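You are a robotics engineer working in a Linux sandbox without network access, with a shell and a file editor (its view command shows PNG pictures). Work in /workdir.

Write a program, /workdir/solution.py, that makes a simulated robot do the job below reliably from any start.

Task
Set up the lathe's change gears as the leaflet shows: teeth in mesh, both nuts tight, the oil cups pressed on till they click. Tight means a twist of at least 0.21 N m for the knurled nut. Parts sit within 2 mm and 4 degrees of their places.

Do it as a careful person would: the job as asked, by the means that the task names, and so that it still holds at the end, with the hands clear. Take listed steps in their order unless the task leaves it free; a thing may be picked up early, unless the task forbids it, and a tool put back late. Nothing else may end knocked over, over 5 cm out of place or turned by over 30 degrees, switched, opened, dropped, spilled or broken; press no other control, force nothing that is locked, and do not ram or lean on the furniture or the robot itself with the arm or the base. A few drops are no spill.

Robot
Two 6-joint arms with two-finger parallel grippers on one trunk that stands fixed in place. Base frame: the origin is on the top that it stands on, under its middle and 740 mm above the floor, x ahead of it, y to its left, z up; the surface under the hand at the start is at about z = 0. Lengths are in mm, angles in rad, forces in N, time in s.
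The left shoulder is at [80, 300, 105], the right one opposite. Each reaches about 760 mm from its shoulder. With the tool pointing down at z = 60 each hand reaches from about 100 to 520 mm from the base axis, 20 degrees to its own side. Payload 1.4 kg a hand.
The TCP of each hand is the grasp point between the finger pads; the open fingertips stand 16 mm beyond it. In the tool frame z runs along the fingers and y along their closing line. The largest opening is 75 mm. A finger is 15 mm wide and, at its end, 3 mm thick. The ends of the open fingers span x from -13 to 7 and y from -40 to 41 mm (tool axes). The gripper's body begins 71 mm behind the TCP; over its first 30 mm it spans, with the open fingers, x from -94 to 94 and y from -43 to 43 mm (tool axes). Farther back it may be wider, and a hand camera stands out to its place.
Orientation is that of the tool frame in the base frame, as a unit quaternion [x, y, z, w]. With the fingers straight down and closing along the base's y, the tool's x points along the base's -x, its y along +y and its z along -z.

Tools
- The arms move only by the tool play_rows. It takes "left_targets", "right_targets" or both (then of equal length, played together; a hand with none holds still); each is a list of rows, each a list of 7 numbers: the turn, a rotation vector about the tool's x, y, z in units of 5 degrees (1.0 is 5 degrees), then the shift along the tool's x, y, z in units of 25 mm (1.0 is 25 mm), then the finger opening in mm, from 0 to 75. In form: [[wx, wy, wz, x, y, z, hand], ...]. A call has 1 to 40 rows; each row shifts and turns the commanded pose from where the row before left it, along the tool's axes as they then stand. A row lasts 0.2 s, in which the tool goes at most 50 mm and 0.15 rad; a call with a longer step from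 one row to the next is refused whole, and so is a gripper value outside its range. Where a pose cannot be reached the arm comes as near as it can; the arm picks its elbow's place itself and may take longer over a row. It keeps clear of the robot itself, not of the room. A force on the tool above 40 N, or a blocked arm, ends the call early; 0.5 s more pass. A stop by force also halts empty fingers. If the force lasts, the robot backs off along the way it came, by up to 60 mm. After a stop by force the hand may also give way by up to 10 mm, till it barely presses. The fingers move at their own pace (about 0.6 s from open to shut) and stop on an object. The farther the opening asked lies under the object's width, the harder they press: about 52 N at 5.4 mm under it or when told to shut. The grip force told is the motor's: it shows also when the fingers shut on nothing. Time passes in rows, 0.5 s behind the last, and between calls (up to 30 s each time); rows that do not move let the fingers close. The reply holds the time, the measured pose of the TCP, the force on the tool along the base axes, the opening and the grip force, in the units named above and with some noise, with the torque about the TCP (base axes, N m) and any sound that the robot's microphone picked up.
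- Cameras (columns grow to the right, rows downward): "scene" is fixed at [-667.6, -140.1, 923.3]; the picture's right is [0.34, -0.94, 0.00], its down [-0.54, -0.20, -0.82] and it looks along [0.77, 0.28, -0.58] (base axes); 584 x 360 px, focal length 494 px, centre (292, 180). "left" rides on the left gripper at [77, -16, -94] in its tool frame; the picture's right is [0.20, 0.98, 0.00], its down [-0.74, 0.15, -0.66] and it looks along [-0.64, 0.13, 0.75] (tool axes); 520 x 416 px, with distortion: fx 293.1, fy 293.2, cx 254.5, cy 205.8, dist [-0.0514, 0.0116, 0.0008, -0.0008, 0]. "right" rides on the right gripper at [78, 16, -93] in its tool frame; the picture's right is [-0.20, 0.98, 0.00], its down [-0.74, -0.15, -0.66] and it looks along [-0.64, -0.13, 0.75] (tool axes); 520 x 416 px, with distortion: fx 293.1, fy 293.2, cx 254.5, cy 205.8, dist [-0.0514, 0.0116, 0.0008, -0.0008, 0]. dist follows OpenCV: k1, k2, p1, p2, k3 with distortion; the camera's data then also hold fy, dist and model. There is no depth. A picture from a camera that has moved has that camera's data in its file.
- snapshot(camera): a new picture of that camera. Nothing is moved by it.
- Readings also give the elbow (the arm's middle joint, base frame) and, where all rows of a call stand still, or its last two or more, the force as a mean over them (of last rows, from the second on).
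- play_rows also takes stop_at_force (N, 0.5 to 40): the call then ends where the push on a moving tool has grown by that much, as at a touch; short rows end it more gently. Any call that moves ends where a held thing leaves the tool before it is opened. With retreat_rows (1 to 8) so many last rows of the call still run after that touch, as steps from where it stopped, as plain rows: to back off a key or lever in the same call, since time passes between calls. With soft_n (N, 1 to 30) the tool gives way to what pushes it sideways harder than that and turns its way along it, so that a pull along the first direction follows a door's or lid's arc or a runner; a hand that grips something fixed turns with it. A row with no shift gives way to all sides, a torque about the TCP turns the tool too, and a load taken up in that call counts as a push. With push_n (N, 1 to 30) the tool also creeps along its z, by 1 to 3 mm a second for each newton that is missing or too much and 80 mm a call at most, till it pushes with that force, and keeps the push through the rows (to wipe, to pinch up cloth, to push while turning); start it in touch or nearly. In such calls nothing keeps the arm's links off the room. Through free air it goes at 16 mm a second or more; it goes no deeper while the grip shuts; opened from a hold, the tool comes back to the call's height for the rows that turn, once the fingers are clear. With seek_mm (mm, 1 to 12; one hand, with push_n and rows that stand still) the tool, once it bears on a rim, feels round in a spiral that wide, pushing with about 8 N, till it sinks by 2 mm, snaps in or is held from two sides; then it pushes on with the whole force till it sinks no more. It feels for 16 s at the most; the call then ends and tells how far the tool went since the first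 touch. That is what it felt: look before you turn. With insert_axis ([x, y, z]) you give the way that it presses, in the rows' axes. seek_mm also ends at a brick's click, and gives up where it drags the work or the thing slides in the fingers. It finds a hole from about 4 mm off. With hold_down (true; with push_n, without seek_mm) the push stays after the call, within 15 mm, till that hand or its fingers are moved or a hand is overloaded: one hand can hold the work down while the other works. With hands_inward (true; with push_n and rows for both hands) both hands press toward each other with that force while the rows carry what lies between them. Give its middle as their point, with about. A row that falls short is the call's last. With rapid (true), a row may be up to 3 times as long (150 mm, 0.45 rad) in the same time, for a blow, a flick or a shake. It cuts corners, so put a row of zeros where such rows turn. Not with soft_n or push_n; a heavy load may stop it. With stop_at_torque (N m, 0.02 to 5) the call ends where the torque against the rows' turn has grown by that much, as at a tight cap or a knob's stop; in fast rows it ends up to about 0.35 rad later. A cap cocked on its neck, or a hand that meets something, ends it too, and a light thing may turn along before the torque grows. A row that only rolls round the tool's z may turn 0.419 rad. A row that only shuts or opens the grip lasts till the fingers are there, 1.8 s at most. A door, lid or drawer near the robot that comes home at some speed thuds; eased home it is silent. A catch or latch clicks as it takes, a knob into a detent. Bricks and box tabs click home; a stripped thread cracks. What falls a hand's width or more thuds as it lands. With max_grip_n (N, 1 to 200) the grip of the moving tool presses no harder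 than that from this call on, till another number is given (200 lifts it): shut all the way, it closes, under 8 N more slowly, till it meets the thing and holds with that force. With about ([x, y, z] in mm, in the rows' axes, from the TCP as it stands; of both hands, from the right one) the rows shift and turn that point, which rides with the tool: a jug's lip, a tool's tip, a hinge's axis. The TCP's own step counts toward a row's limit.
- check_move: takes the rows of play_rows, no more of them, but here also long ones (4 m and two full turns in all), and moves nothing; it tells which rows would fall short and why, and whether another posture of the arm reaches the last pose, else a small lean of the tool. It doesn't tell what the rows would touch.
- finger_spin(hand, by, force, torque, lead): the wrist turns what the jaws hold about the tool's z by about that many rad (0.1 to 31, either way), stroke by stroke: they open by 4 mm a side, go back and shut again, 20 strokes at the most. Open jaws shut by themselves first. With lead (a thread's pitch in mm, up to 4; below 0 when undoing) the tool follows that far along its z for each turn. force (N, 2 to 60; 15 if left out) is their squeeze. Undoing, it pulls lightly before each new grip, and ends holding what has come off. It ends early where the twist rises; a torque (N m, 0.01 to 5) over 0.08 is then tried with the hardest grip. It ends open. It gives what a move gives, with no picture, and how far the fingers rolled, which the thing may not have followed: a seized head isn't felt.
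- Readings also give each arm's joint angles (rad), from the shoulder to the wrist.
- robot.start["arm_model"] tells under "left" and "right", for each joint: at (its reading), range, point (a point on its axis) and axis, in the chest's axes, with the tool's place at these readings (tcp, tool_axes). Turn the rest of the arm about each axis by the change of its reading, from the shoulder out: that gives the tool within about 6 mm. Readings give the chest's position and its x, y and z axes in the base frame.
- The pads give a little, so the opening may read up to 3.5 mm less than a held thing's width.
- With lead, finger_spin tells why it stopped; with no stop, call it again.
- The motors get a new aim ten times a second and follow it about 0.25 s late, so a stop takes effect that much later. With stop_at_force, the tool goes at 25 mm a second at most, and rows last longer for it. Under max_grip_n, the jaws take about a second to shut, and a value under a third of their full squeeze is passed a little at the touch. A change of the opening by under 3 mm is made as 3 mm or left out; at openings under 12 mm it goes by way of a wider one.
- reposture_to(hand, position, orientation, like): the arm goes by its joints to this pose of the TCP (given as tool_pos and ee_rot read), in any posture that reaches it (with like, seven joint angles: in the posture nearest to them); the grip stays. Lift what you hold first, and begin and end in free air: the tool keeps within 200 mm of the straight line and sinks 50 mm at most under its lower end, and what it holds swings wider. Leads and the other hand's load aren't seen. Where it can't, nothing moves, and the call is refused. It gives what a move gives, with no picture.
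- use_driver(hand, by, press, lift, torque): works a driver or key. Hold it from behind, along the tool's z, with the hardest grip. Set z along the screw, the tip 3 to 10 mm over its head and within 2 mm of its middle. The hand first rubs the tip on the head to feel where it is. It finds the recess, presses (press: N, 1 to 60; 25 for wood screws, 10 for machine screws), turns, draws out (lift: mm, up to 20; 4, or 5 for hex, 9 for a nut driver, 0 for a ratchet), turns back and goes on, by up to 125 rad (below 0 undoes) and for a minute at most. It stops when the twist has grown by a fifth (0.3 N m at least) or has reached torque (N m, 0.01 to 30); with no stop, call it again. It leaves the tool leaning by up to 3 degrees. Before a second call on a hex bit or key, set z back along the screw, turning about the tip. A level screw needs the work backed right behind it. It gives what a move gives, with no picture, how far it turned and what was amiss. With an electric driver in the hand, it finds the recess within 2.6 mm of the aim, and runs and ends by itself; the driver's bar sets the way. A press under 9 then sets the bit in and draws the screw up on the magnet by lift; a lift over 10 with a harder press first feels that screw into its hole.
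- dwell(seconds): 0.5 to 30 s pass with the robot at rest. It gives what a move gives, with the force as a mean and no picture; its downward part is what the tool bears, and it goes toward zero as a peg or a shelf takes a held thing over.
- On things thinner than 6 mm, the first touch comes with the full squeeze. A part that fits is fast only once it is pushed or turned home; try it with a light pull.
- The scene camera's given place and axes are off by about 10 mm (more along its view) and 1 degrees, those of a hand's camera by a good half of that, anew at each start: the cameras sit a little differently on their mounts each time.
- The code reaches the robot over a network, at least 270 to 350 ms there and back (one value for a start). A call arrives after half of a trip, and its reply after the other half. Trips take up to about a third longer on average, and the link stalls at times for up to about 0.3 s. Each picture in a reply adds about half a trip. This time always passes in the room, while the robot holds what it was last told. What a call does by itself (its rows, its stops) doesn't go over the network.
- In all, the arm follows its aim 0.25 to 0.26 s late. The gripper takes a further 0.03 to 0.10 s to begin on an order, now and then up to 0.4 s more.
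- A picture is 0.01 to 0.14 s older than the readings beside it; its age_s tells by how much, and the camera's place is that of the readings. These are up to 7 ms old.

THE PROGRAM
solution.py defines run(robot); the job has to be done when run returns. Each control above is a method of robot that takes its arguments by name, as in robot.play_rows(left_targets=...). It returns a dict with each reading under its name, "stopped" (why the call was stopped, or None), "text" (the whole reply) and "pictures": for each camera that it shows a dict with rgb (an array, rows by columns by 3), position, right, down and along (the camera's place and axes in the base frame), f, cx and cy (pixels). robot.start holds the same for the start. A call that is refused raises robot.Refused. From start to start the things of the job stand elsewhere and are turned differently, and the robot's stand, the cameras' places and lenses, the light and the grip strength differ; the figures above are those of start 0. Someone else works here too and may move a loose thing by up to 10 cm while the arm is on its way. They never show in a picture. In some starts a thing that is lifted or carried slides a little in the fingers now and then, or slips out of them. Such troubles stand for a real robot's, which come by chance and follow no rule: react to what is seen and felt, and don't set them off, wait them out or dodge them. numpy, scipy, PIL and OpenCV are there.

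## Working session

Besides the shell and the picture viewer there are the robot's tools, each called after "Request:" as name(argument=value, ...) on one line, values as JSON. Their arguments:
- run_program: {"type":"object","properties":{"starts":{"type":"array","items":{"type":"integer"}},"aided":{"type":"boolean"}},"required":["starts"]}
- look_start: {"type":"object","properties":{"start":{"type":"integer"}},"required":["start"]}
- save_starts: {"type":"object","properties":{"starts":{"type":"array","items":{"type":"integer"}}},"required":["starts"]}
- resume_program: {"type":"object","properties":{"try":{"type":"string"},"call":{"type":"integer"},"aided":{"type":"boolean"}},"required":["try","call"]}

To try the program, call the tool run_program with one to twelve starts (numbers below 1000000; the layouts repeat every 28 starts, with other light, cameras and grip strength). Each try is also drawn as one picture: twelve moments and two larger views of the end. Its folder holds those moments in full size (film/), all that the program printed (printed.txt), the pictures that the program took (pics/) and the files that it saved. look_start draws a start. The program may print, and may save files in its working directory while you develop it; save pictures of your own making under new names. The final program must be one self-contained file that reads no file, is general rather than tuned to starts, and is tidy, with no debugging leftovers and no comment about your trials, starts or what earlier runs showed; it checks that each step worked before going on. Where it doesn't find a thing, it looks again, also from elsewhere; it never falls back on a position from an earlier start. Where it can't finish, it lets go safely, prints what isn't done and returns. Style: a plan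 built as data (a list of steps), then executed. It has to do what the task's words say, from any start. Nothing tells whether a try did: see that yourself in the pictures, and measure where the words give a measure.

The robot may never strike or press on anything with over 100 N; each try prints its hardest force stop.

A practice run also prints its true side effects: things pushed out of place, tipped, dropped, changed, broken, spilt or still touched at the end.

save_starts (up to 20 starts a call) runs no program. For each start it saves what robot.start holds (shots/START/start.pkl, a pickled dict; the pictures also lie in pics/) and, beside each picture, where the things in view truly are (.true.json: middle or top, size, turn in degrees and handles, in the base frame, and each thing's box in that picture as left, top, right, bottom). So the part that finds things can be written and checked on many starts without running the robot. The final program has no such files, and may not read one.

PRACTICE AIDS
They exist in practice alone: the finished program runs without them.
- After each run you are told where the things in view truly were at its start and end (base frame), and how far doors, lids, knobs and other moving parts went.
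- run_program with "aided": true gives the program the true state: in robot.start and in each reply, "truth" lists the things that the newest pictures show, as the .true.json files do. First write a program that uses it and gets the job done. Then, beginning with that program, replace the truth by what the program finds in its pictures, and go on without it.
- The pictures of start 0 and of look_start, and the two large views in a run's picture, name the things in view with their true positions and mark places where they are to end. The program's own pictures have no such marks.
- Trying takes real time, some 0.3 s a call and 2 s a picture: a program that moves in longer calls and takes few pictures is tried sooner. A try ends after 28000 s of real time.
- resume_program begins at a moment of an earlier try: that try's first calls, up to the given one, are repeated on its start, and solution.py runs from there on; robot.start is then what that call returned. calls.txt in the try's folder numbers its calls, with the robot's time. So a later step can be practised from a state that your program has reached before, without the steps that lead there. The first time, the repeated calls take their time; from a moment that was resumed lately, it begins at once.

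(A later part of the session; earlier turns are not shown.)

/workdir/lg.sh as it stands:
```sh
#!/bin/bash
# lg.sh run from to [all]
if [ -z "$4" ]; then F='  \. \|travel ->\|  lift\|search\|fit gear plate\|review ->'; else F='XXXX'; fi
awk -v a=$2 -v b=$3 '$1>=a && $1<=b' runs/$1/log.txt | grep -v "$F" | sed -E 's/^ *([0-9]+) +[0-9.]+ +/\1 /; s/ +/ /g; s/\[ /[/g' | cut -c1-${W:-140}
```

Request:
run_program(starts=[280,281,283,284,288,289,293,294,295,296,298,300], aided=false)

```text
start 280: the program ran to its end; ended at 1182 s after 547 calls; force stops 0; side effects: none; picture: runs/054_start280/film.png
truly, at the start (base frame, mm): gear plate middle [372.0, 169.0, 53.0], turned -139.0 degrees; flanged bushing middle [396.0, 496.0, 26.0], turned 142.0 degrees; flanged bushing middle [504.0, 295.0, 26.0], turned -13.0 degrees; flanged bushing middle [290.0, 361.0, 26.0], turned -36.0 degrees; small steel gear middle [564.0, 524.0, 12.0], turned 2.0 degrees; large iron gear middle [183.0, 79.0, 14.0], turned -131.0 degrees; small brass gear middle [540.0, 370.0, 12.0], turned -89.0 degrees; large fiber gear middle [603.0, 272.0, 12.0], turned 40.0 degrees; spacer middle [267.0, 21.0, 12.0], turned -115.0 degrees; spacer middle [371.0, -162.0, 12.0], turned -135.0 degrees; tie bar middle [479.0, 115.0, 19.0], turned -135.0 degrees; thick washer middle [386.0, 35.0, 17.0], turned -138.0 degrees; thick washer middle [344.0, -11.0, 17.0], turned -146.0 degrees; knurled nut middle [352.0, -98.0, 7.0], turned -96.0 degrees; oil cup middle [587.0, 444.0, 9.0], turned -89.0 degrees; oil cup middle [339.0, 336.0, 9.0], turned -6.0 degrees
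truly, at the end (base frame, mm): gear plate middle [373.0, 169.0, 53.0], turned -139.0 degrees; small steel gear middle [427.0, 215.0, 33.0], turned -34.0 degrees; large iron gear middle [378.0, 174.0, 35.0], turned -87.0 degrees; small brass gear middle [378.0, 174.0, 57.0], turned -89.0 degrees; large fiber gear middle [330.0, 134.0, 57.0], turned 15.0 degrees; spacer middle [426.0, 215.0, 57.0], turned -92.0 degrees; tie bar middle [378.0, 174.0, 74.0], turned -139.0 degrees; thick washer middle [426.0, 215.0, 80.0], turned -95.0 degrees; thick washer middle [330.0, 133.0, 80.0], turned -96.0 degrees; knurled nut middle [330.0, 133.0, 89.0], turned 78.0 degrees; knurled nut middle [426.0, 215.0, 89.0], turned -125.0 degrees; oil cup middle [330.0, 133.0, 106.0], turned 118.0 degrees; oil cup middle [426.0, 215.0, 106.0], turned -117.0 degrees; oil cup middle [378.0, 174.0, 92.0], turned -34.0 degrees; gear grease tin middle [269.0, -410.0, 43.0], turned -135.0 degrees
547 All done.

start 281: the program ran to its end; ended at 1577 s after 723 calls; force stops 0; side effects: none; picture: runs/054_start281/film.png
truly, at the start (base frame, mm): gear plate middle [373.0, 145.0, 53.0], turned -136.0 degrees; flanged bushing middle [698.0, 240.0, 26.0], turned 18.0 degrees; flanged bushing middle [488.0, 394.0, 26.0], turned 90.0 degrees; flanged bushing middle [332.0, 235.0, 26.0], turned -139.0 degrees; small steel gear middle [380.0, 431.0, 12.0], turned -176.0 degrees; large iron gear middle [218.0, 14.0, 14.0], turned -133.0 degrees; small brass gear middle [524.0, 455.0, 12.0], turned -97.0 degrees; large fiber gear middle [576.0, 257.0, 12.0], turned 66.0 degrees; spacer middle [160.0, -152.0, 12.0], turned -51.0 degrees; spacer middle [268.0, -72.0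, 12.0], turned 105.0 degrees; tie bar middle [479.0, 115.0, 19.0], turned -135.0 degrees; thick washer middle [350.0, -11.0, 17.0], turned -127.0 degrees; knurled nut middle [268.0, 287.0, 7.0], turned -116.0 degrees; knurled nut middle [116.0, 201.0, 7.0], turned 177.0 degrees; oil cup middle [433.0, 311.0, 9.0], turned 85.0 degrees; gear grease tin middle [269.0, -410.0, 43.0], turned -135.0 degrees
truly, at the end (base frame, mm): gear plate middle [373.0, 145.0, 53.0], turned -136.0 degrees; small steel gear middle [424.0, 193.0, 33.0], turned 97.0 degrees; large iron gear middle [379.0, 150.0, 35.0], turned -64.0 degrees; small brass gear middle [379.0, 150.0, 57.0], turned -59.0 degrees; large fiber gear middle [333.0, 106.0, 57.0], turned 39.0 degrees; spacer middle [424.0, 194.0, 57.0], turned -43.0 degrees; tie bar middle [378.0, 150.0, 74.0], turned -136.0 degrees; thick washer middle [332.0, 107.0, 80.0], turned -80.0 degrees; thick washer middle [423.0, 194.0, 80.0], turned -80.0 degrees; knurled nut middle [424.0, 194.0, 89.0], turned -119.0 degrees; knurled nut middle [333.0, 106.0, 89.0], turned -119.0 degrees; oil cup middle [333.0, 106.0, 106.0], turned 47.0 degrees; oil cup middle [378.0, 150.0, 92.0], turned -15.0 degrees; oil cup middle [424.0, 194.0, 106.0], turned 177.0 degrees; gear grease tin middle [269.0, -410.0, 43.0], turned -135.0 degrees; leaflet middle [573.0, -63.0, 133.0], turned -142.0 degrees
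66 Trouble with the bushing: stopped in row 7 (left hand): the held thing left the tool; the commanded pose is now the measured one.
87 Trouble with the bushing: stopped in row 6 (left hand): the held thing left the tool; the commanded pose is now the measured one.
97 Trouble with the bushing: stopped in row 3 (left hand): the held thing left the tool; the commanded pose is now the measured one.
181 Trouble with the bushing: stopped in row 26 (left hand): the held thing left the tool; the commanded pose is now the measured one.
389 Trouble with the fiber gear: stopped in row 1 (left hand): the held thing left the tool; the commanded pose is now the measured one.
723 All done.

start 283: the program ran to its end; ended at 1222 s after 565 calls; force stops 0; side effects: none; picture: runs/054_start283/film.png
truly, at the start (base frame, mm): gear plate middle [380.0, 175.0, 53.0], turned -135.0 degrees; flanged bushing middle [378.0, 408.0, 26.0], turned 42.0 degrees; flanged bushing middle [526.0, 417.0, 26.0], turned -130.0 degrees; flanged bushing middle [298.0, 230.0, 26.0], turned 29.0 degrees; small steel gear middle [624.0, 449.0, 12.0], turned -45.0 degrees; large iron gear middle [182.0, 25.0, 14.0], turned -112.0 degrees; small brass gear middle [517.0, 257.0, 12.0], turned -55.0 degrees; large fiber gear middle [665.0, 320.0, 12.0], turned 64.0 degrees; spacer middle [262.0, -33.0, 12.0], turned 14.0 degrees; spacer middle [226.0, -189.0, 12.0], turned 4.0 degrees; tie bar middle [475.0, 115.0, 19.0], turned -137.0 degrees; thick washer middle [391.0, 26.0, 17.0], turned -135.0 degrees; thick washer middle [351.0, -14.0, 17.0], turned -135.0 degrees; knurled nut middle [222.0, 281.0, 7.0], turned 67.0 degrees; knurled nut middle [231.0, -83.0, 7.0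], turned 156.0 degrees; oil cup middle [490.0, 538.0, 9.0], turned 161.0 degrees
truly, at the end (base frame, mm): gear plate middle [380.0, 175.0, 53.0], turned -135.0 degrees; small steel gear middle [430.0, 225.0, 33.0], turned -89.0 degrees; large iron gear middle [386.0, 180.0, 35.0], turned -47.0 degrees; small brass gear middle [386.0, 180.0, 57.0], turned -42.0 degrees; large fiber gear middle [341.0, 136.0, 57.0], turned 31.0 degrees; spacer middle [430.0, 226.0, 57.0], turned 70.0 degrees; tie bar middle [385.0, 180.0, 74.0], turned -135.0 degrees; thick washer middle [341.0, 136.0, 80.0], turned -108.0 degrees; thick washer middle [430.0, 225.0, 80.0], turned -84.0 degrees; knurled nut middle [341.0, 136.0, 89.0], turned 37.0 degrees; knurled nut middle [430.0, 225.0, 89.0], turned -119.0 degrees; oil cup middle [430.0, 225.0, 106.0], turned 120.0 degrees; oil cup middle [386.0, 181.0, 92.0], turned -14.0 degrees; oil cup middle [341.0, 136.0, 106.0], turned -75.0 degrees; gear grease tin middle [269.0, -410.0, 43.0], turned -135.0 degrees; leaflet middle [504.0, -90.0, 133.0], turned -133.0 degrees
565 All done.

start 284: the program ran to its end; ended at 1243 s after 577 calls; force stops 0; side effects: none; picture: runs/054_start284/film.png
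truly, at the start (base frame, mm): gear plate middle [299.0, 173.0, 53.0], turned -137.0 degrees; flanged bushing middle [150.0, 190.0, 26.0], turned 26.0 degrees; flanged bushing middle [460.0, 477.0, 26.0], turned 80.0 degrees; flanged bushing middle [333.0, 372.0, 26.0], turned -146.0 degrees; small steel gear middle [400.0, 314.0, 12.0], turned -114.0 degrees; large iron gear middle [188.0, 22.0, 14.0], turned -137.0 degrees; small brass gear middle [539.0, 509.0, 12.0], turned 122.0 degrees; large fiber gear middle [535.0, 211.0, 12.0], turned 141.0 degrees; spacer middle [183.0, -115.0, 12.0], turned -103.0 degrees; spacer middle [-6.0, -105.0, 12.0], turned -102.0 degrees; tie bar middle [409.0, 115.0, 19.0], turned -135.0 degrees; thick washer middle [320.0, 26.0, 17.0], turned -135.0 degrees; thick washer middle [270.0, -8.0, 17.0], turned -134.0 degrees; knurled nut middle [188.0, 235.0, 7.0], turned 15.0 degrees; knurled nut middle [77.0, 140.0, 7.0], turned -38.0 degrees; oil cup middle [310.0, 323.0, 9.0], turned -109.0 degrees
truly, at the end (base frame, mm): gear plate middle [300.0, 173.0, 53.0], turned -137.0 degrees; small steel gear middle [351.0, 221.0, 33.0], turned -152.0 degrees; large iron gear middle [306.0, 178.0, 35.0], turned -82.0 degrees; small brass gear middle [306.0, 178.0, 57.0], turned 103.0 degrees; large fiber gear middle [260.0, 135.0, 57.0], turned 111.0 degrees; spacer middle [260.0, 135.0, 33.0], turned -70.0 degrees; spacer middle [351.0, 221.0, 57.0], turned -80.0 degrees; tie bar middle [305.0, 178.0, 74.0], turned -137.0 degrees; thick washer middle [351.0, 221.0, 80.0], turned -72.0 degrees; thick washer middle [259.0, 135.0, 80.0], turned -85.0 degrees; knurled nut middle [351.0, 221.0, 89.0], turned 18.0 degrees; knurled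 nut middle [259.0, 135.0, 89.0], turned 8.0 degrees; oil cup middle [305.0, 178.0, 92.0], turned -141.0 degrees; oil cup middle [259.0, 135.0, 106.0], turned 3.0 degrees; oil cup middle [351.0, 221.0, 106.0], turned -55.0 degrees; gear grease tin middle [198.0, -410.0, 43.0], turned -135.0 degrees
577 All done.

start 288: the program ran to its end; ended at 1240 s after 553 calls; force stops 0; side effects: none; picture: runs/054_start288/film.png
truly, at the start (base frame, mm): gear plate middle [382.0, 164.0, 53.0], turned -134.0 degrees; flanged bushing middle [506.0, 252.0, 26.0], turned -23.0 degrees; flanged bushing middle [468.0, 408.0, 26.0], turned -30.0 degrees; small steel gear middle [595.0, 242.0, 12.0], turned -143.0 degrees; large iron gear middle [252.0, 285.0, 14.0], turned 15.0 degrees; small brass gear middle [529.0, 316.0, 12.0], turned -155.0 degrees; large fiber gear middle [350.0, 419.0, 12.0], turned -52.0 degrees; spacer middle [287.0, -136.0, 12.0], turned 63.0 degrees; spacer middle [279.0, 50.0, 12.0], turned 41.0 degrees; tie bar middle [478.0, 116.0, 19.0], turned -130.0 degrees; thick washer middle [391.0, 26.0, 17.0], turned -135.0 degrees; thick washer middle [347.0, -14.0, 17.0], turned -129.0 degrees; knurled nut middle [126.0, 34.0, 7.0], turned -140.0 degrees; knurled nut middle [184.0, 74.0, 7.0], turned -37.0 degrees; oil cup middle [172.0, 140.0, 9.0], turned -28.0 degrees; oil cup middle [250.0, -67.0, 9.0], turned -31.0 degrees
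truly, at the end (base frame, mm): gear plate middle [382.0, 164.0, 53.0], turned -134.0 degrees; small steel gear middle [431.0, 215.0, 33.0], turned -154.0 degrees; large iron gear middle [388.0, 169.0, 35.0], turned -21.0 degrees; small brass gear middle [388.0, 169.0, 57.0], turned 163.0 degrees; large fiber gear middle [343.0, 124.0, 57.0], turned -106.0 degrees; spacer middle [431.0, 215.0, 57.0], turned 127.0 degrees; tie bar middle [387.0, 170.0, 74.0], turned -134.0 degrees; thick washer middle [343.0, 125.0, 80.0], turned -75.0 degrees; thick washer middle [431.0, 215.0, 80.0], turned -62.0 degrees; knurled nut middle [344.0, 124.0, 89.0], turned -68.0 degrees; knurled nut middle [431.0, 215.0, 89.0], turned 58.0 degrees; oil cup middle [344.0, 124.0, 106.0], turned -21.0 degrees; oil cup middle [387.0, 170.0, 92.0], turned 11.0 degrees; oil cup middle [431.0, 215.0, 106.0], turned -59.0 degrees; gear grease tin middle [269.0, -410.0, 43.0], turned -135.0 degrees
553 All done.

start 289: the program ran to its end; ended at 1199 s after 549 calls; force stops 0; side effects: none; picture: runs/054_start289/film.png
truly, at the start (base frame, mm): gear plate middle [402.0, -187.0, 53.0], turned -44.0 degrees; flanged bushing middle [165.0, -75.0, 26.0], turned -136.0 degrees; flanged bushing middle [168.0, 2.0, 26.0], turned 84.0 degrees; flanged bushing middle [88.0, 38.0, 26.0], turned -131.0 degrees; small steel gear middle [362.0, -333.0, 12.0], turned -122.0 degrees; large iron gear middle [558.0, -309.0, 14.0], turned -42.0 degrees; small brass gear middle [236.0, -31.0, 12.0], turned 17.0 degrees; large fiber gear middle [323.0, 59.0, 12.0], turned -51.0 degrees; spacer middle [588.0, -403.0, 12.0], turned 130.0 degrees; spacer middle [441.0, -406.0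, 12.0], turned -107.0 degrees; tie bar middle [451.0, -97.0, 19.0], turned -43.0 degrees; thick washer middle [541.0, -175.0, 17.0], turned -45.0 degrees; thick washer middle [580.0, -215.0, 17.0], turned -45.0 degrees; knurled nut middle [522.0, -424.0, 7.0], turned 151.0 degrees; knurled nut middle [600.0, -548.0, 7.0], turned 58.0 degrees; oil cup middle [320.0, -396.0, 9.0], turned -37.0 degrees
truly, at the end (base frame, mm): gear plate middle [402.0, -186.0, 53.0], turned -44.0 degrees; small steel gear middle [351.0, -138.0, 33.0], turned -84.0 degrees; large iron gear middle [397.0, -181.0, 35.0], turned -21.0 degrees; small brass gear middle [397.0, -181.0, 57.0], turned -24.0 degrees; large fiber gear middle [443.0, -224.0, 57.0], turned -94.0 degrees; spacer middle [351.0, -137.0, 57.0], turned -61.0 degrees; tie bar middle [397.0, -181.0, 74.0], turned -44.0 degrees; thick washer middle [443.0, -224.0, 80.0], turned -118.0 degrees; thick washer middle [351.0, -138.0, 80.0], turned -96.0 degrees; knurled nut middle [351.0, -138.0, 89.0], turned 113.0 degrees; knurled nut middle [442.0, -225.0, 89.0], turned 131.0 degrees; oil cup middle [351.0, -138.0, 106.0], turned 14.0 degrees; oil cup middle [442.0, -225.0, 106.0], turned 72.0 degrees; oil cup middle [397.0, -181.0, 92.0], turned -89.0 degrees; gear blanks carton middle [269.0, 410.0, 50.0], turned -40.0 degrees
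509 Trouble with the oil cup: the oil cup slid in the fingers.
549 All done.

start 293: the program ran to its end; ended at 1195 s after 554 calls; force stops 0; side effects: none; picture: runs/054_start293/film.png
truly, at the start (base frame, mm): gear plate middle [336.0, -126.0, 53.0], turned -47.0 degrees; flanged bushing middle [26.0, 101.0, 26.0], turned -80.0 degrees; flanged bushing middle [214.0, -197.0, 26.0], turned 121.0 degrees; flanged bushing middle [154.0, 183.0, 26.0], turned -26.0 degrees; small steel gear middle [186.0, -128.0, 12.0], turned -131.0 degrees; large iron gear middle [567.0, -246.0, 14.0], turned 31.0 degrees; small brass gear middle [101.0, -87.0, 12.0], turned 61.0 degrees; large fiber gear middle [191.0, 18.0, 12.0], turned -63.0 degrees; spacer middle [447.0, -234.0, 12.0], turned -126.0 degrees; spacer middle [485.0, -416.0, 12.0], turned -11.0 degrees; tie bar middle [380.0, -16.0, 19.0], turned -45.0 degrees; thick washer middle [469.0, -104.0, 17.0], turned -45.0 degrees; thick washer middle [506.0, -152.0, 17.0], turned -48.0 degrees; knurled nut middle [288.0, -353.0, 7.0], turned 1.0 degrees; knurled nut middle [236.0, -299.0, 7.0], turned 18.0 degrees; oil cup middle [97.0, 75.0, 9.0], turned -180.0 degrees
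truly, at the end (base frame, mm): gear plate middle [336.0, -126.0, 53.0], turned -47.0 degrees; flanged bushing middle [374.0, -166.0, 44.0], turned -44.0 degrees; small steel gear middle [288.0, -75.0, 33.0], turned -167.0 degrees; large iron gear middle [332.0, -120.0, 35.0], turned 79.0 degrees; small brass gear middle [332.0, -120.0, 57.0], turned 84.0 degrees; large fiber gear middle [374.0, -166.0, 57.0], turned -108.0 degrees; spacer middle [288.0, -75.0, 57.0], turned 21.0 degrees; tie bar middle [331.0, -120.0, 74.0], turned -47.0 degrees; thick washer middle [288.0, -75.0, 80.0], turned -10.0 degrees; thick washer middle [374.0, -167.0, 80.0], turned -112.0 degrees; knurled nut middle [375.0, -166.0, 89.0], turned 102.0 degrees; knurled nut middle [288.0, -75.0, 89.0], turned 53.0 degrees; oil cup middle [375.0, -166.0, 106.0], turned 102.0 degrees; oil cup middle [331.0, -120.0, 92.0], turned 105.0 degrees; oil cup middle [288.0, -75.0, 106.0], turned -160.0 degrees; gear blanks carton middle [198.0, 481.0, 50.0], turned -40.0 degrees
554 All done.

start 294: the program ran to its end; ended at 1398 s after 619 calls; force stops 0; side effects: none; picture: runs/054_start294/film.png
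truly, at the start (base frame, mm): gear plate middle [381.0, 196.0, 53.0], turned -151.0 degrees; flanged bushing middle [474.0, 508.0, 26.0], turned 88.0 degrees; flanged bushing middle [266.0, 292.0, 26.0], turned -117.0 degrees; flanged bushing middle [393.0, 392.0, 26.0], turned 71.0 degrees; small steel gear middle [518.0, 308.0, 12.0], turned 79.0 degrees; large iron gear middle [231.0, 86.0, 14.0], turned -43.0 degrees; small brass gear middle [497.0, 421.0, 12.0], turned 27.0 degrees; large fiber gear middle [679.0, 353.0, 12.0], turned 37.0 degrees; spacer middle [279.0, -14.0, 12.0], turned 113.0 degrees; spacer middle [185.0, -19.0, 12.0], turned -67.0 degrees; tie bar middle [482.0, 103.0, 19.0], turned -134.0 degrees; thick washer middle [399.0, 23.0, 17.0], turned -138.0 degrees; thick washer middle [351.0, -14.0, 17.0], turned -135.0 degrees; knurled nut middle [288.0, -142.0, 7.0], turned 26.0 degrees; knurled nut middle [197.0, 199.0, 7.0], turned 73.0 degrees; oil cup middle [614.0, 430.0, 9.0], turned -68.0 degrees
truly, at the end (base frame, mm): gear plate middle [381.0, 196.0, 53.0], turned -152.0 degrees; small steel gear middle [443.0, 229.0, 33.0], turned 81.0 degrees; large iron gear middle [388.0, 199.0, 35.0], turned -11.0 degrees; small brass gear middle [388.0, 199.0, 57.0], turned -10.0 degrees; large fiber gear middle [332.0, 169.0, 57.0], turned 5.0 degrees; spacer middle [443.0, 230.0, 57.0], turned 2.0 degrees; tie bar middle [387.0, 200.0, 74.0], turned -152.0 degrees; thick washer middle [332.0, 169.0, 80.0], turned -107.0 degrees; thick washer middle [443.0, 229.0, 80.0], turned -83.0 degrees; knurled nut middle [332.0, 170.0, 89.0], turned 95.0 degrees; knurled nut middle [443.0, 230.0, 89.0], turned 93.0 degrees; oil cup middle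 [388.0, 200.0, 92.0], turned -97.0 degrees; oil cup middle [443.0, 230.0, 106.0], turned 96.0 degrees; oil cup middle [332.0, 170.0, 106.0], turned 13.0 degrees; gear grease tin middle [269.0, -410.0, 43.0], turned -135.0 degrees
63 Trouble with the bushing: stopped in row 5 (left hand): the held thing left the tool; the commanded pose is now the measured one.
619 All done.

start 295: the program ran to its end; ended at 1346 s after 656 calls; force stops 0; side effects: none; picture: runs/054_start295/film.png
truly, at the start (base frame, mm): gear plate middle [374.0, 172.0, 53.0], turned -140.0 degrees; flanged bushing middle [231.0, 273.0, 26.0], turned -110.0 degrees; flanged bushing middle [416.0, 349.0, 26.0], turned 152.0 degrees; flanged bushing middle [594.0, 391.0, 26.0], turned -56.0 degrees; small steel gear middle [319.0, 271.0, 12.0], turned 51.0 degrees; large iron gear middle [257.0, 22.0, 14.0], turned -132.0 degrees; small brass gear middle [271.0, 329.0, 12.0], turned 46.0 degrees; large fiber gear middle [639.0, 286.0, 12.0], turned 139.0 degrees; spacer middle [111.0, 56.0, 12.0], turned -125.0 degrees; spacer middle [251.0, -153.0, 12.0], turned -76.0 degrees; tie bar middle [479.0, 115.0, 19.0], turned -135.0 degrees; thick washer middle [391.0, 26.0, 17.0], turned -135.0 degrees; thick washer middle [351.0, -13.0, 17.0], turned -136.0 degrees; knurled nut middle [153.0, 281.0, 7.0], turned 10.0 degrees; knurled nut middle [169.0, 100.0, 7.0], turned 24.0 degrees; oil cup middle [519.0, 65.0, 9.0], turned 115.0 degrees
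truly, at the end (base frame, mm): gear plate middle [374.0, 172.0, 53.0], turned -140.0 degrees; small steel gear middle [428.0, 217.0, 33.0], turned -23.0 degrees; large iron gear middle [380.0, 176.0, 35.0], turned -59.0 degrees; small brass gear middle [380.0, 176.0, 57.0], turned 126.0 degrees; large fiber gear middle [332.0, 136.0, 57.0], turned 115.0 degrees; spacer middle [429.0, 217.0, 57.0], turned -77.0 degrees; tie bar middle [380.0, 176.0, 74.0], turned -140.0 degrees; thick washer middle [429.0, 217.0, 80.0], turned -91.0 degrees; thick washer middle [331.0, 136.0, 80.0], turned -86.0 degrees; knurled nut middle [332.0, 136.0, 89.0], turned 34.0 degrees; knurled nut middle [429.0, 217.0, 89.0], turned 119.0 degrees; oil cup middle [332.0, 136.0, 106.0], turned 107.0 degrees; oil cup middle [380.0, 176.0, 92.0], turned -162.0 degrees; oil cup middle [429.0, 217.0, 106.0], turned 121.0 degrees; gear grease tin middle [269.0, -410.0, 43.0], turned -135.0 degrees; leaflet middle [556.0, -92.0, 133.0], turned -133.0 degrees
656 All done.

start 296: the program ran to its end; ended at 1211 s after 560 calls; force stops 0; side effects: none; picture: runs/054_start296/film.png
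truly, at the start (base frame, mm): gear plate middle [255.0, 38.0, 53.0], turned -131.0 degrees; flanged bushing middle [362.0, 223.0, 26.0], turned -173.0 degrees; flanged bushing middle [265.0, 378.0, 26.0], turned 170.0 degrees; flanged bushing middle [549.0, 238.0, 26.0], turned 81.0 degrees; large iron gear middle [-40.0, -158.0, 14.0], turned 27.0 degrees; small brass gear middle [509.0, 287.0, 12.0], turned 116.0 degrees; large fiber gear middle [459.0, 143.0, 12.0], turned 138.0 degrees; spacer middle [13.0, -85.0, 12.0], turned -155.0 degrees; spacer middle [89.0, -123.0, 12.0], turned 101.0 degrees; tie bar middle [331.0, -24.0, 19.0], turned -138.0 degrees; thick washer middle [252.0, -122.0, 17.0], turned -135.0 degrees; thick washer middle [205.0, -150.0, 17.0], turned -135.0 degrees; knurled nut middle [104.0, 30.0, 7.0], turned 66.0 degrees; knurled nut middle [121.0, 153.0, 7.0], turned -132.0 degrees; oil cup middle [47.0, 88.0, 9.0], turned 114.0 degrees; leaflet middle [490.0, -137.0, 133.0], turned -129.0 degrees
truly, at the end (base frame, mm): gear plate middle [255.0, 38.0, 53.0], turned -131.0 degrees; small steel gear middle [302.0, 92.0, 33.0], turned 130.0 degrees; large iron gear middle [260.0, 45.0, 35.0], turned 25.0 degrees; small brass gear middle [260.0, 45.0, 57.0], turned 20.0 degrees; large fiber gear middle [220.0, -4.0, 57.0], turned 96.0 degrees; spacer middle [302.0, 92.0, 57.0], turned -175.0 degrees; tie bar middle [261.0, 44.0, 74.0], turned -131.0 degrees; thick washer middle [219.0, -3.0, 80.0], turned 176.0 degrees; thick washer middle [301.0, 92.0, 80.0], turned -157.0 degrees; knurled nut middle [219.0, -4.0, 89.0], turned 168.0 degrees; knurled nut middle [302.0, 92.0, 89.0], turned -113.0 degrees; oil cup middle [219.0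, -4.0, 106.0], turned -117.0 degrees; oil cup middle [302.0, 92.0, 106.0], turned -160.0 degrees; oil cup middle [260.0, 44.0, 92.0], turned 58.0 degrees; gear grease tin middle [127.0, -552.0, 43.0], turned -135.0 degrees; leaflet middle [490.0, -137.0, 133.0], turned -129.0 degrees
560 All done.

start 298: the program ran to its end; ended at 1163 s after 542 calls; force stops 0; side effects: none; picture: runs/054_start298/film.png
truly, at the start (base frame, mm): gear plate middle [379.0, 203.0, 53.0], turned -137.0 degrees; flanged bushing middle [481.0, 423.0, 26.0], turned -120.0 degrees; flanged bushing middle [398.0, 497.0, 26.0], turned 4.0 degrees; flanged bushing middle [429.0, 378.0, 26.0], turned -91.0 degrees; small steel gear middle [355.0, 330.0, 12.0], turned 49.0 degrees; large iron gear middle [248.0, 21.0, 14.0], turned -172.0 degrees; small brass gear middle [677.0, 390.0, 12.0], turned -3.0 degrees; large fiber gear middle [609.0, 250.0, 12.0], turned -145.0 degrees; spacer middle [198.0, -56.0, 12.0], turned 143.0 degrees; spacer middle [216.0, 175.0, 12.0], turned -5.0 degrees; tie bar middle [476.0, 115.0, 19.0], turned -138.0 degrees; thick washer middle [391.0, 26.0, 17.0], turned -135.0 degrees; thick washer middle [352.0, -10.0, 17.0], turned -131.0 degrees; knurled nut middle [133.0, -78.0, 7.0], turned -147.0 degrees; knurled nut middle [151.0, 276.0, 7.0], turned 109.0 degrees; oil cup middle [252.0, 366.0, 9.0], turned -165.0 degrees
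truly, at the end (base frame, mm): gear plate middle [379.0, 203.0, 53.0], turned -137.0 degrees; small steel gear middle [431.0, 252.0, 33.0], turned 36.0 degrees; large iron gear middle [385.0, 209.0, 35.0], turned -134.0 degrees; small brass gear middle [385.0, 209.0, 57.0], turned -139.0 degrees; large fiber gear middle [340.0, 165.0, 57.0], turned -167.0 degrees; spacer middle [430.0, 252.0, 57.0], turned -157.0 degrees; spacer middle [340.0, 165.0, 33.0], turned -10.0 degrees; tie bar middle [385.0, 209.0, 74.0], turned -137.0 degrees; thick washer middle [339.0, 165.0, 80.0], turned -71.0 degrees; thick washer middle [430.0, 252.0, 80.0], turned -77.0 degrees; knurled nut middle [431.0, 252.0, 89.0], turned -42.0 degrees; knurled nut middle [339.0, 165.0, 89.0], turned 123.0 degrees; oil cup middle [431.0, 252.0, 106.0], turned -13.0 degrees; oil cup middle [339.0, 165.0, 106.0], turned 133.0 degrees; oil cup middle [385.0, 209.0, 92.0], turned 178.0 degrees; gear grease tin middle [269.0, -410.0, 43.0], turned -135.0 degrees
542 All done.

start 300: the program ran to its end; ended at 2261 s after 1100 calls; force stops 0; side effects: none; picture: runs/054_start300/film.png
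truly, at the start (base frame, mm): gear plate middle [260.0, 318.0, 53.0], turned 136.0 degrees; flanged bushing middle [429.0, 519.0, 26.0], turned 11.0 degrees; flanged bushing middle [534.0, 376.0, 26.0], turned -36.0 degrees; flanged bushing middle [433.0, 371.0, 26.0], turned -155.0 degrees; small steel gear middle [473.0, 294.0, 12.0], turned -178.0 degrees; large iron gear middle [235.0, 135.0, 14.0], turned 58.0 degrees; small brass gear middle [632.0, 385.0, 12.0], turned 43.0 degrees; large fiber gear middle [592.0, 233.0, 12.0], turned 39.0 degrees; spacer middle [104.0, 25.0, 12.0], turned 171.0 degrees; spacer middle [130.0, -86.0, 12.0], turned 154.0 degrees; tie bar middle [444.0, 79.0, 19.0], turned -135.0 degrees; knurled nut middle [230.0, -49.0, 7.0], turned 101.0 degrees; knurled nut middle [363.0, 158.0, 7.0], turned 57.0 degrees; oil cup middle [395.0, 342.0, 9.0], turned -136.0 degrees; oil cup middle [417.0, 242.0, 9.0], turned -26.0 degrees; gear grease tin middle [233.0, -445.0, 43.0], turned -135.0 degrees
truly, at the end (base frame, mm): 
214 Trouble with the brass gear: stopped in row 10 (left hand): the held thing left the tool; the commanded pose is now the measured one.
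353 Trouble with the brass gear: the part could not be seen well from close by.
444 Trouble with the brass gear: the part could not be seen well from close by.
563 Trouble with the brass gear: the part could not be seen well from close by.
674 Trouble with the brass gear: the part could not be seen well from close by.
811 Trouble with the brass gear: the part could not be seen well from close by.
930 Trouble with the brass gear: the part could not be seen well from close by.
1051 Trouble with the brass gear: the part could not be seen well from close by.
1100 exit call cap
```

```bash
cd /workdir; W=170 ./lg.sh 054_start300 208 262 a | grep -v "fit gear plate\|  lift" | head -90
```

```text
208 . 6 l [624.3 385.8 34.2] h0.00 t-0.47 gap 53.6 F[10.4 2.3 1.6] tz 0.02 
209 . 2 l [626. 387.6 39. ] h0.00 t-0.48 gap 53.6 F[-11.3 -2. -1.9] tz 0.00 
210 . 3 l [625.3 386.2 26.4] h0.00 t-0.46 gap 53.6 F[-10.7 -1.7 -1.7] tz -0.03 
211 . 2 l [625.8 388.3 32.5] h0.00 t-0.47 gap 53.6 F[-0.7 -0.3 -1.7] tz -0.04 
211 settle -> [0.9 1.5 0.5]
212 . 0 {'then_open': 0, 'max_grip_n': 200} l [622.6 387.9 33.1] h0.00 t-0.46 gap 28.6 F[11.4 0.8 0.2] tz 0.04 
212 take_hold -> in_hand [9.4 0.1 31.8] tilt 0.463 side -0.003
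212 lift 
213 . 3 l [625.8 388.3 61.3] h0.00 t-0.47 gap 28.6 F[-4.6 -1.4 -1.9] tz 0.01 
213 line_up 
214 . 19 {'then_open': None} l [475. 343.9 207.6] h0.13 t-0.45 gap 0.0 F[-0.7 0. -0.5] tz 0.01 stopped in row 10 (left hand): the held thing left the tool; the commanded 
214 travel FAILS stopped in row 10 (left hand): the held thing left the tool; the commanded pose is now the measured one
214 line_up FAILS stopped in row 10 (left hand): the held thing left the tool; the commanded pose is now the measured one
214 PRINT Trouble with the brass gear: stopped in row 10 (left hand): the held thing left the tool; the commanded pose is now the measured one.
214 lift 
215 . 2 l [475.9 343.9 207.8] h0.12 t-0.45 gap 0.0 F[-6.4 -0.5 -5.1] tz 0.00 
215 inspect 
216 . 10 {'then_open': None} l [246.1 309.8 140.4] h0.01 t-0.22 gap 0.0 F[2.2 0.8 2.9] tz 0.06 
216 travel -> True
217 look 40
217 heights_on_stud -> 
217 fit brass gear q 0.42 n 101 [265.7 310.8 59.4] lean 12.1
217 leaning_on_stud -> 0.00 [-2.5 -0.3 59.4] lean 12
218 . 6 {'then_open': None} l [250. 301.9 138.1] h0.74 t-0.21 gap 0.0 F[-2.5 1.9 -1.9] tz -0.06 
218 travel -> True
219 look 41
219 heights_on_stud -> 
219 fit brass gear q 0.30 n 99 [262.3 315.6 60.7] lean 16.9
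219 leaning_on_stud -> 0.00 [3.3 -1.5 60.7] lean 17
220 . 12 {'then_open': None} l [250.8 320.9 138.4] h-0.74 t-0.21 gap 0.0 F[-2.3 -1.1 -2.8] tz 0.05 
220 travel -> True
221 look 42
221 heights_on_stud -> 
221 fit brass gear q 0.46 n 93 [265. 310.4 59.5] lean 14.4
221 leaning_on_stud -> 0.00 [-2.3 0.5 59.5] lean 14
221 inspect -> None seat 45.4 
221 fetch 
221 approach 
221 search 
222 . 8 {'then_open': None} l [443.6 335.6 146.6] h-0.01 t-0.23 gap 0.0 F[-4.9 -0.4 -4.1] tz 0.00 
222 travel -> True
223 look 43
223 fit brass gear q 0.49 n 117 [458.7 352.2 -0.9] lean 18.7
223 review -> fibe(590,236)1.5
224 . 8 {'then_open': None} l [455.4 317.1 145.4] h0.95 t-0.22 gap 0.0 F[-6.8 0.5 -2.9] tz -0.05 
224 travel -> True
225 look 44
225 fit brass gear q 0.56 n 117 [452.3 357. -4.6] lean 13.7
225 review -> oil (391,343)1.5 bras(451,353)0.3
226 . 14 {'then_open': None} l [450.2 366.8 146.9] h-0.96 t-0.21 gap 0.0 F[-3.9 -2.5 -1.7] tz 0.05 
226 travel -> True
227 look 45
227 fit tie bar q 0.99 n 121 [444.4 80.1 15.1] lean 0.1
227 fit brass gear q 0.47 n 117 [457.1 340.7 -4.3] lean 17.9
227 review -> oil (416,243)1.5 tie (444,80)1.5
228 . 28 {'then_open': None} l [-3.1 120.2 154. ] h0.01 t-0.24 gap 0.0 F[1.9 -0.6 1.7] tz -0.03 
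228 travel -> True
229 look 46
229 review -> knur(229,-49)1.5
230 . 13 {'then_open': None} l [108.4 6.4 153.2] h0.00 t-0.24 gap 0.0 F[1.2 3.5 -3.4] tz -0.06 
230 travel -> True
231 look 47
231 review -> wash(317,-50)1.5 wash(350,-7)1.5 knur(229,-49)1.5
232 . 7 {'then_open': None} l [244.1 65. 152.5] h0.00 t-0.24 gap 0.0 F[-1.4 1.3 0. ] tz 0.00 
232 travel -> True
233 look 48
233 fit tie bar q 0.97 n 162 [443.9 81.8 15.2] lean 0.1
233 review -> wash(317,-49)1.5 wash(349,-6)1.5 tie (443,83)1.5 knur(365,160)1.5 knur(229,-49)1.5
234 . 7 {'then_open': None} l [334.9 182. 154.2] h0.00 t-0.25 gap 0.0 F[-1.1 -0.4 0.1] tz -0.02 
234 travel -> True
235 look 49
235 fit tie bar q 0.99 n 149 [443.9 80.6 15.1] lean 0.1
235 review -> oil (391,343)1.5 wash(349,-6)1.5 oil (415,243)1.5 tie (440,78)1.5 fibe(590,236)1.5 knur(365,158)1.5 bras(456,354)0.3
236 . 7 {'then_open': None} l [357.5 330.2 154.1] h-0.00 t-0.25 gap 0.0 F[-1.5 0. -1.4] tz 0.01 
236 travel -> True
237 look 50
237 review -> oil (416,243)1.5 fibe(590,236)1.5 oil (391,343)1.5 bras(456,352)0.6
238 . 9 {'then_open': None} l [447.2 349.1 61.9] h-0.00 t-0.21 gap 54.1 F[0.1 0. 1.8] tz 0.00 
238 travel -> True
239 look 51
239 fit oil cup q 0.51 n 35 [392. 342.2 -0. ] lean 0.1
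239 fit brass gear q 0.47 n 103 [449.1 349.9 0.3] lean 0.2
239 fit brass gear q 0.33 n 106 [455.8 352.1 -8.4] lean 19.2
239 review -> fibe(589,236)1.5 oil (392,342)1.5
239 search 
240 . 5 {'then_open': 0} l [423.3 345.6 146.5] h-0.00 t-0.22 gap 0.0 F[1.5 0.5 -1.8] tz -0.05 
240 travel -> True
241 look 52
241 fit brass gear q 0.42 n 117 [459.1 348.1 -0.9] lean 17.8
241 review -> fibe(589,236)1.5
```

View /workdir/runs/054_start300/film.png

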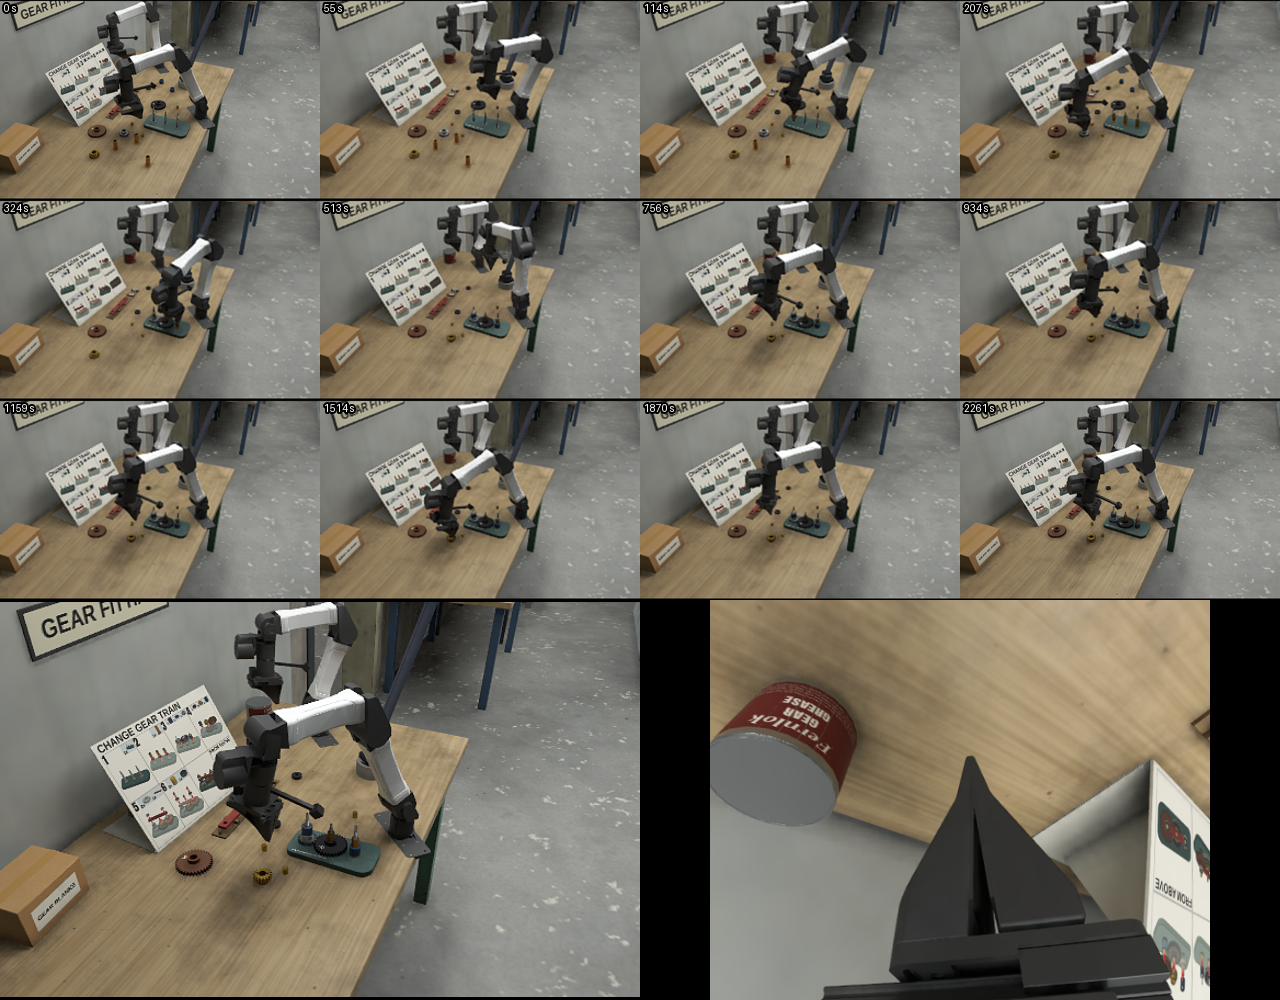

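```bash
cd /workdir && python exp/rec.py n 054_start300:50 054_start300:51 054_start300:44 054_start300:43 2>&1 | tail -3; cat exp/rec.py | head -30
```

```text
import sys;sys.path.insert(0,'/workdir')
import lib
from lib import *
exec(open('/workdir/dev/common.py').read())
_R={}
def recs(run):
    if run not in _R:
        f=open(f'/workdir/runs/{run}/recs.pkl','rb');L=[]
        while f.peek(1): x=pickle.load(f);L+=x if isinstance(x,list) else [x]
        _R[run]=L
    return _R[run]
def get(run,i):
    e=recs(run)[i];b=undump(pickle.loads(e['bench']),None)
    p=Picture(dict(rgb=e['rgb'],f=e['focal'][0],fy=e['focal'][1],cx=e['centre'][0],cy=e['centre'][1],dist=e['dist']),e['camera'].copy())
    p.clear=np.unpackbits(e['clear'])[:p.clear.size].reshape(p.clear.shape).astype(bool);p.wood=e['wood']
    return b,next((a for a in b.arms if a.side==e['side']),None),p,e
def tr(e,kind,near):
    T=[t for t in e['truth'] or [] if NAMES.get(t['name']) is kind]
    return min(T,key=lambda t:np.linalg.norm(np.array(t['centre'])-near),default=None)
if __name__=='__main__':
    ims=[]
    for a in sys.argv[2:]:
        run,i=a.split(':');b,arm,p,e=get(run,int(i))
        ims.append(overlay(p,[s for s in b.shapes() if s[0] not in(MAST,LEAFLET)]+b.carried() if sys.argv[1]=='o' else [],sc=1.25,text=a))
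    sheet(ims,'/workdir/view/r.png',min(len(ims),2 if len(ims)<5 else 3))
```

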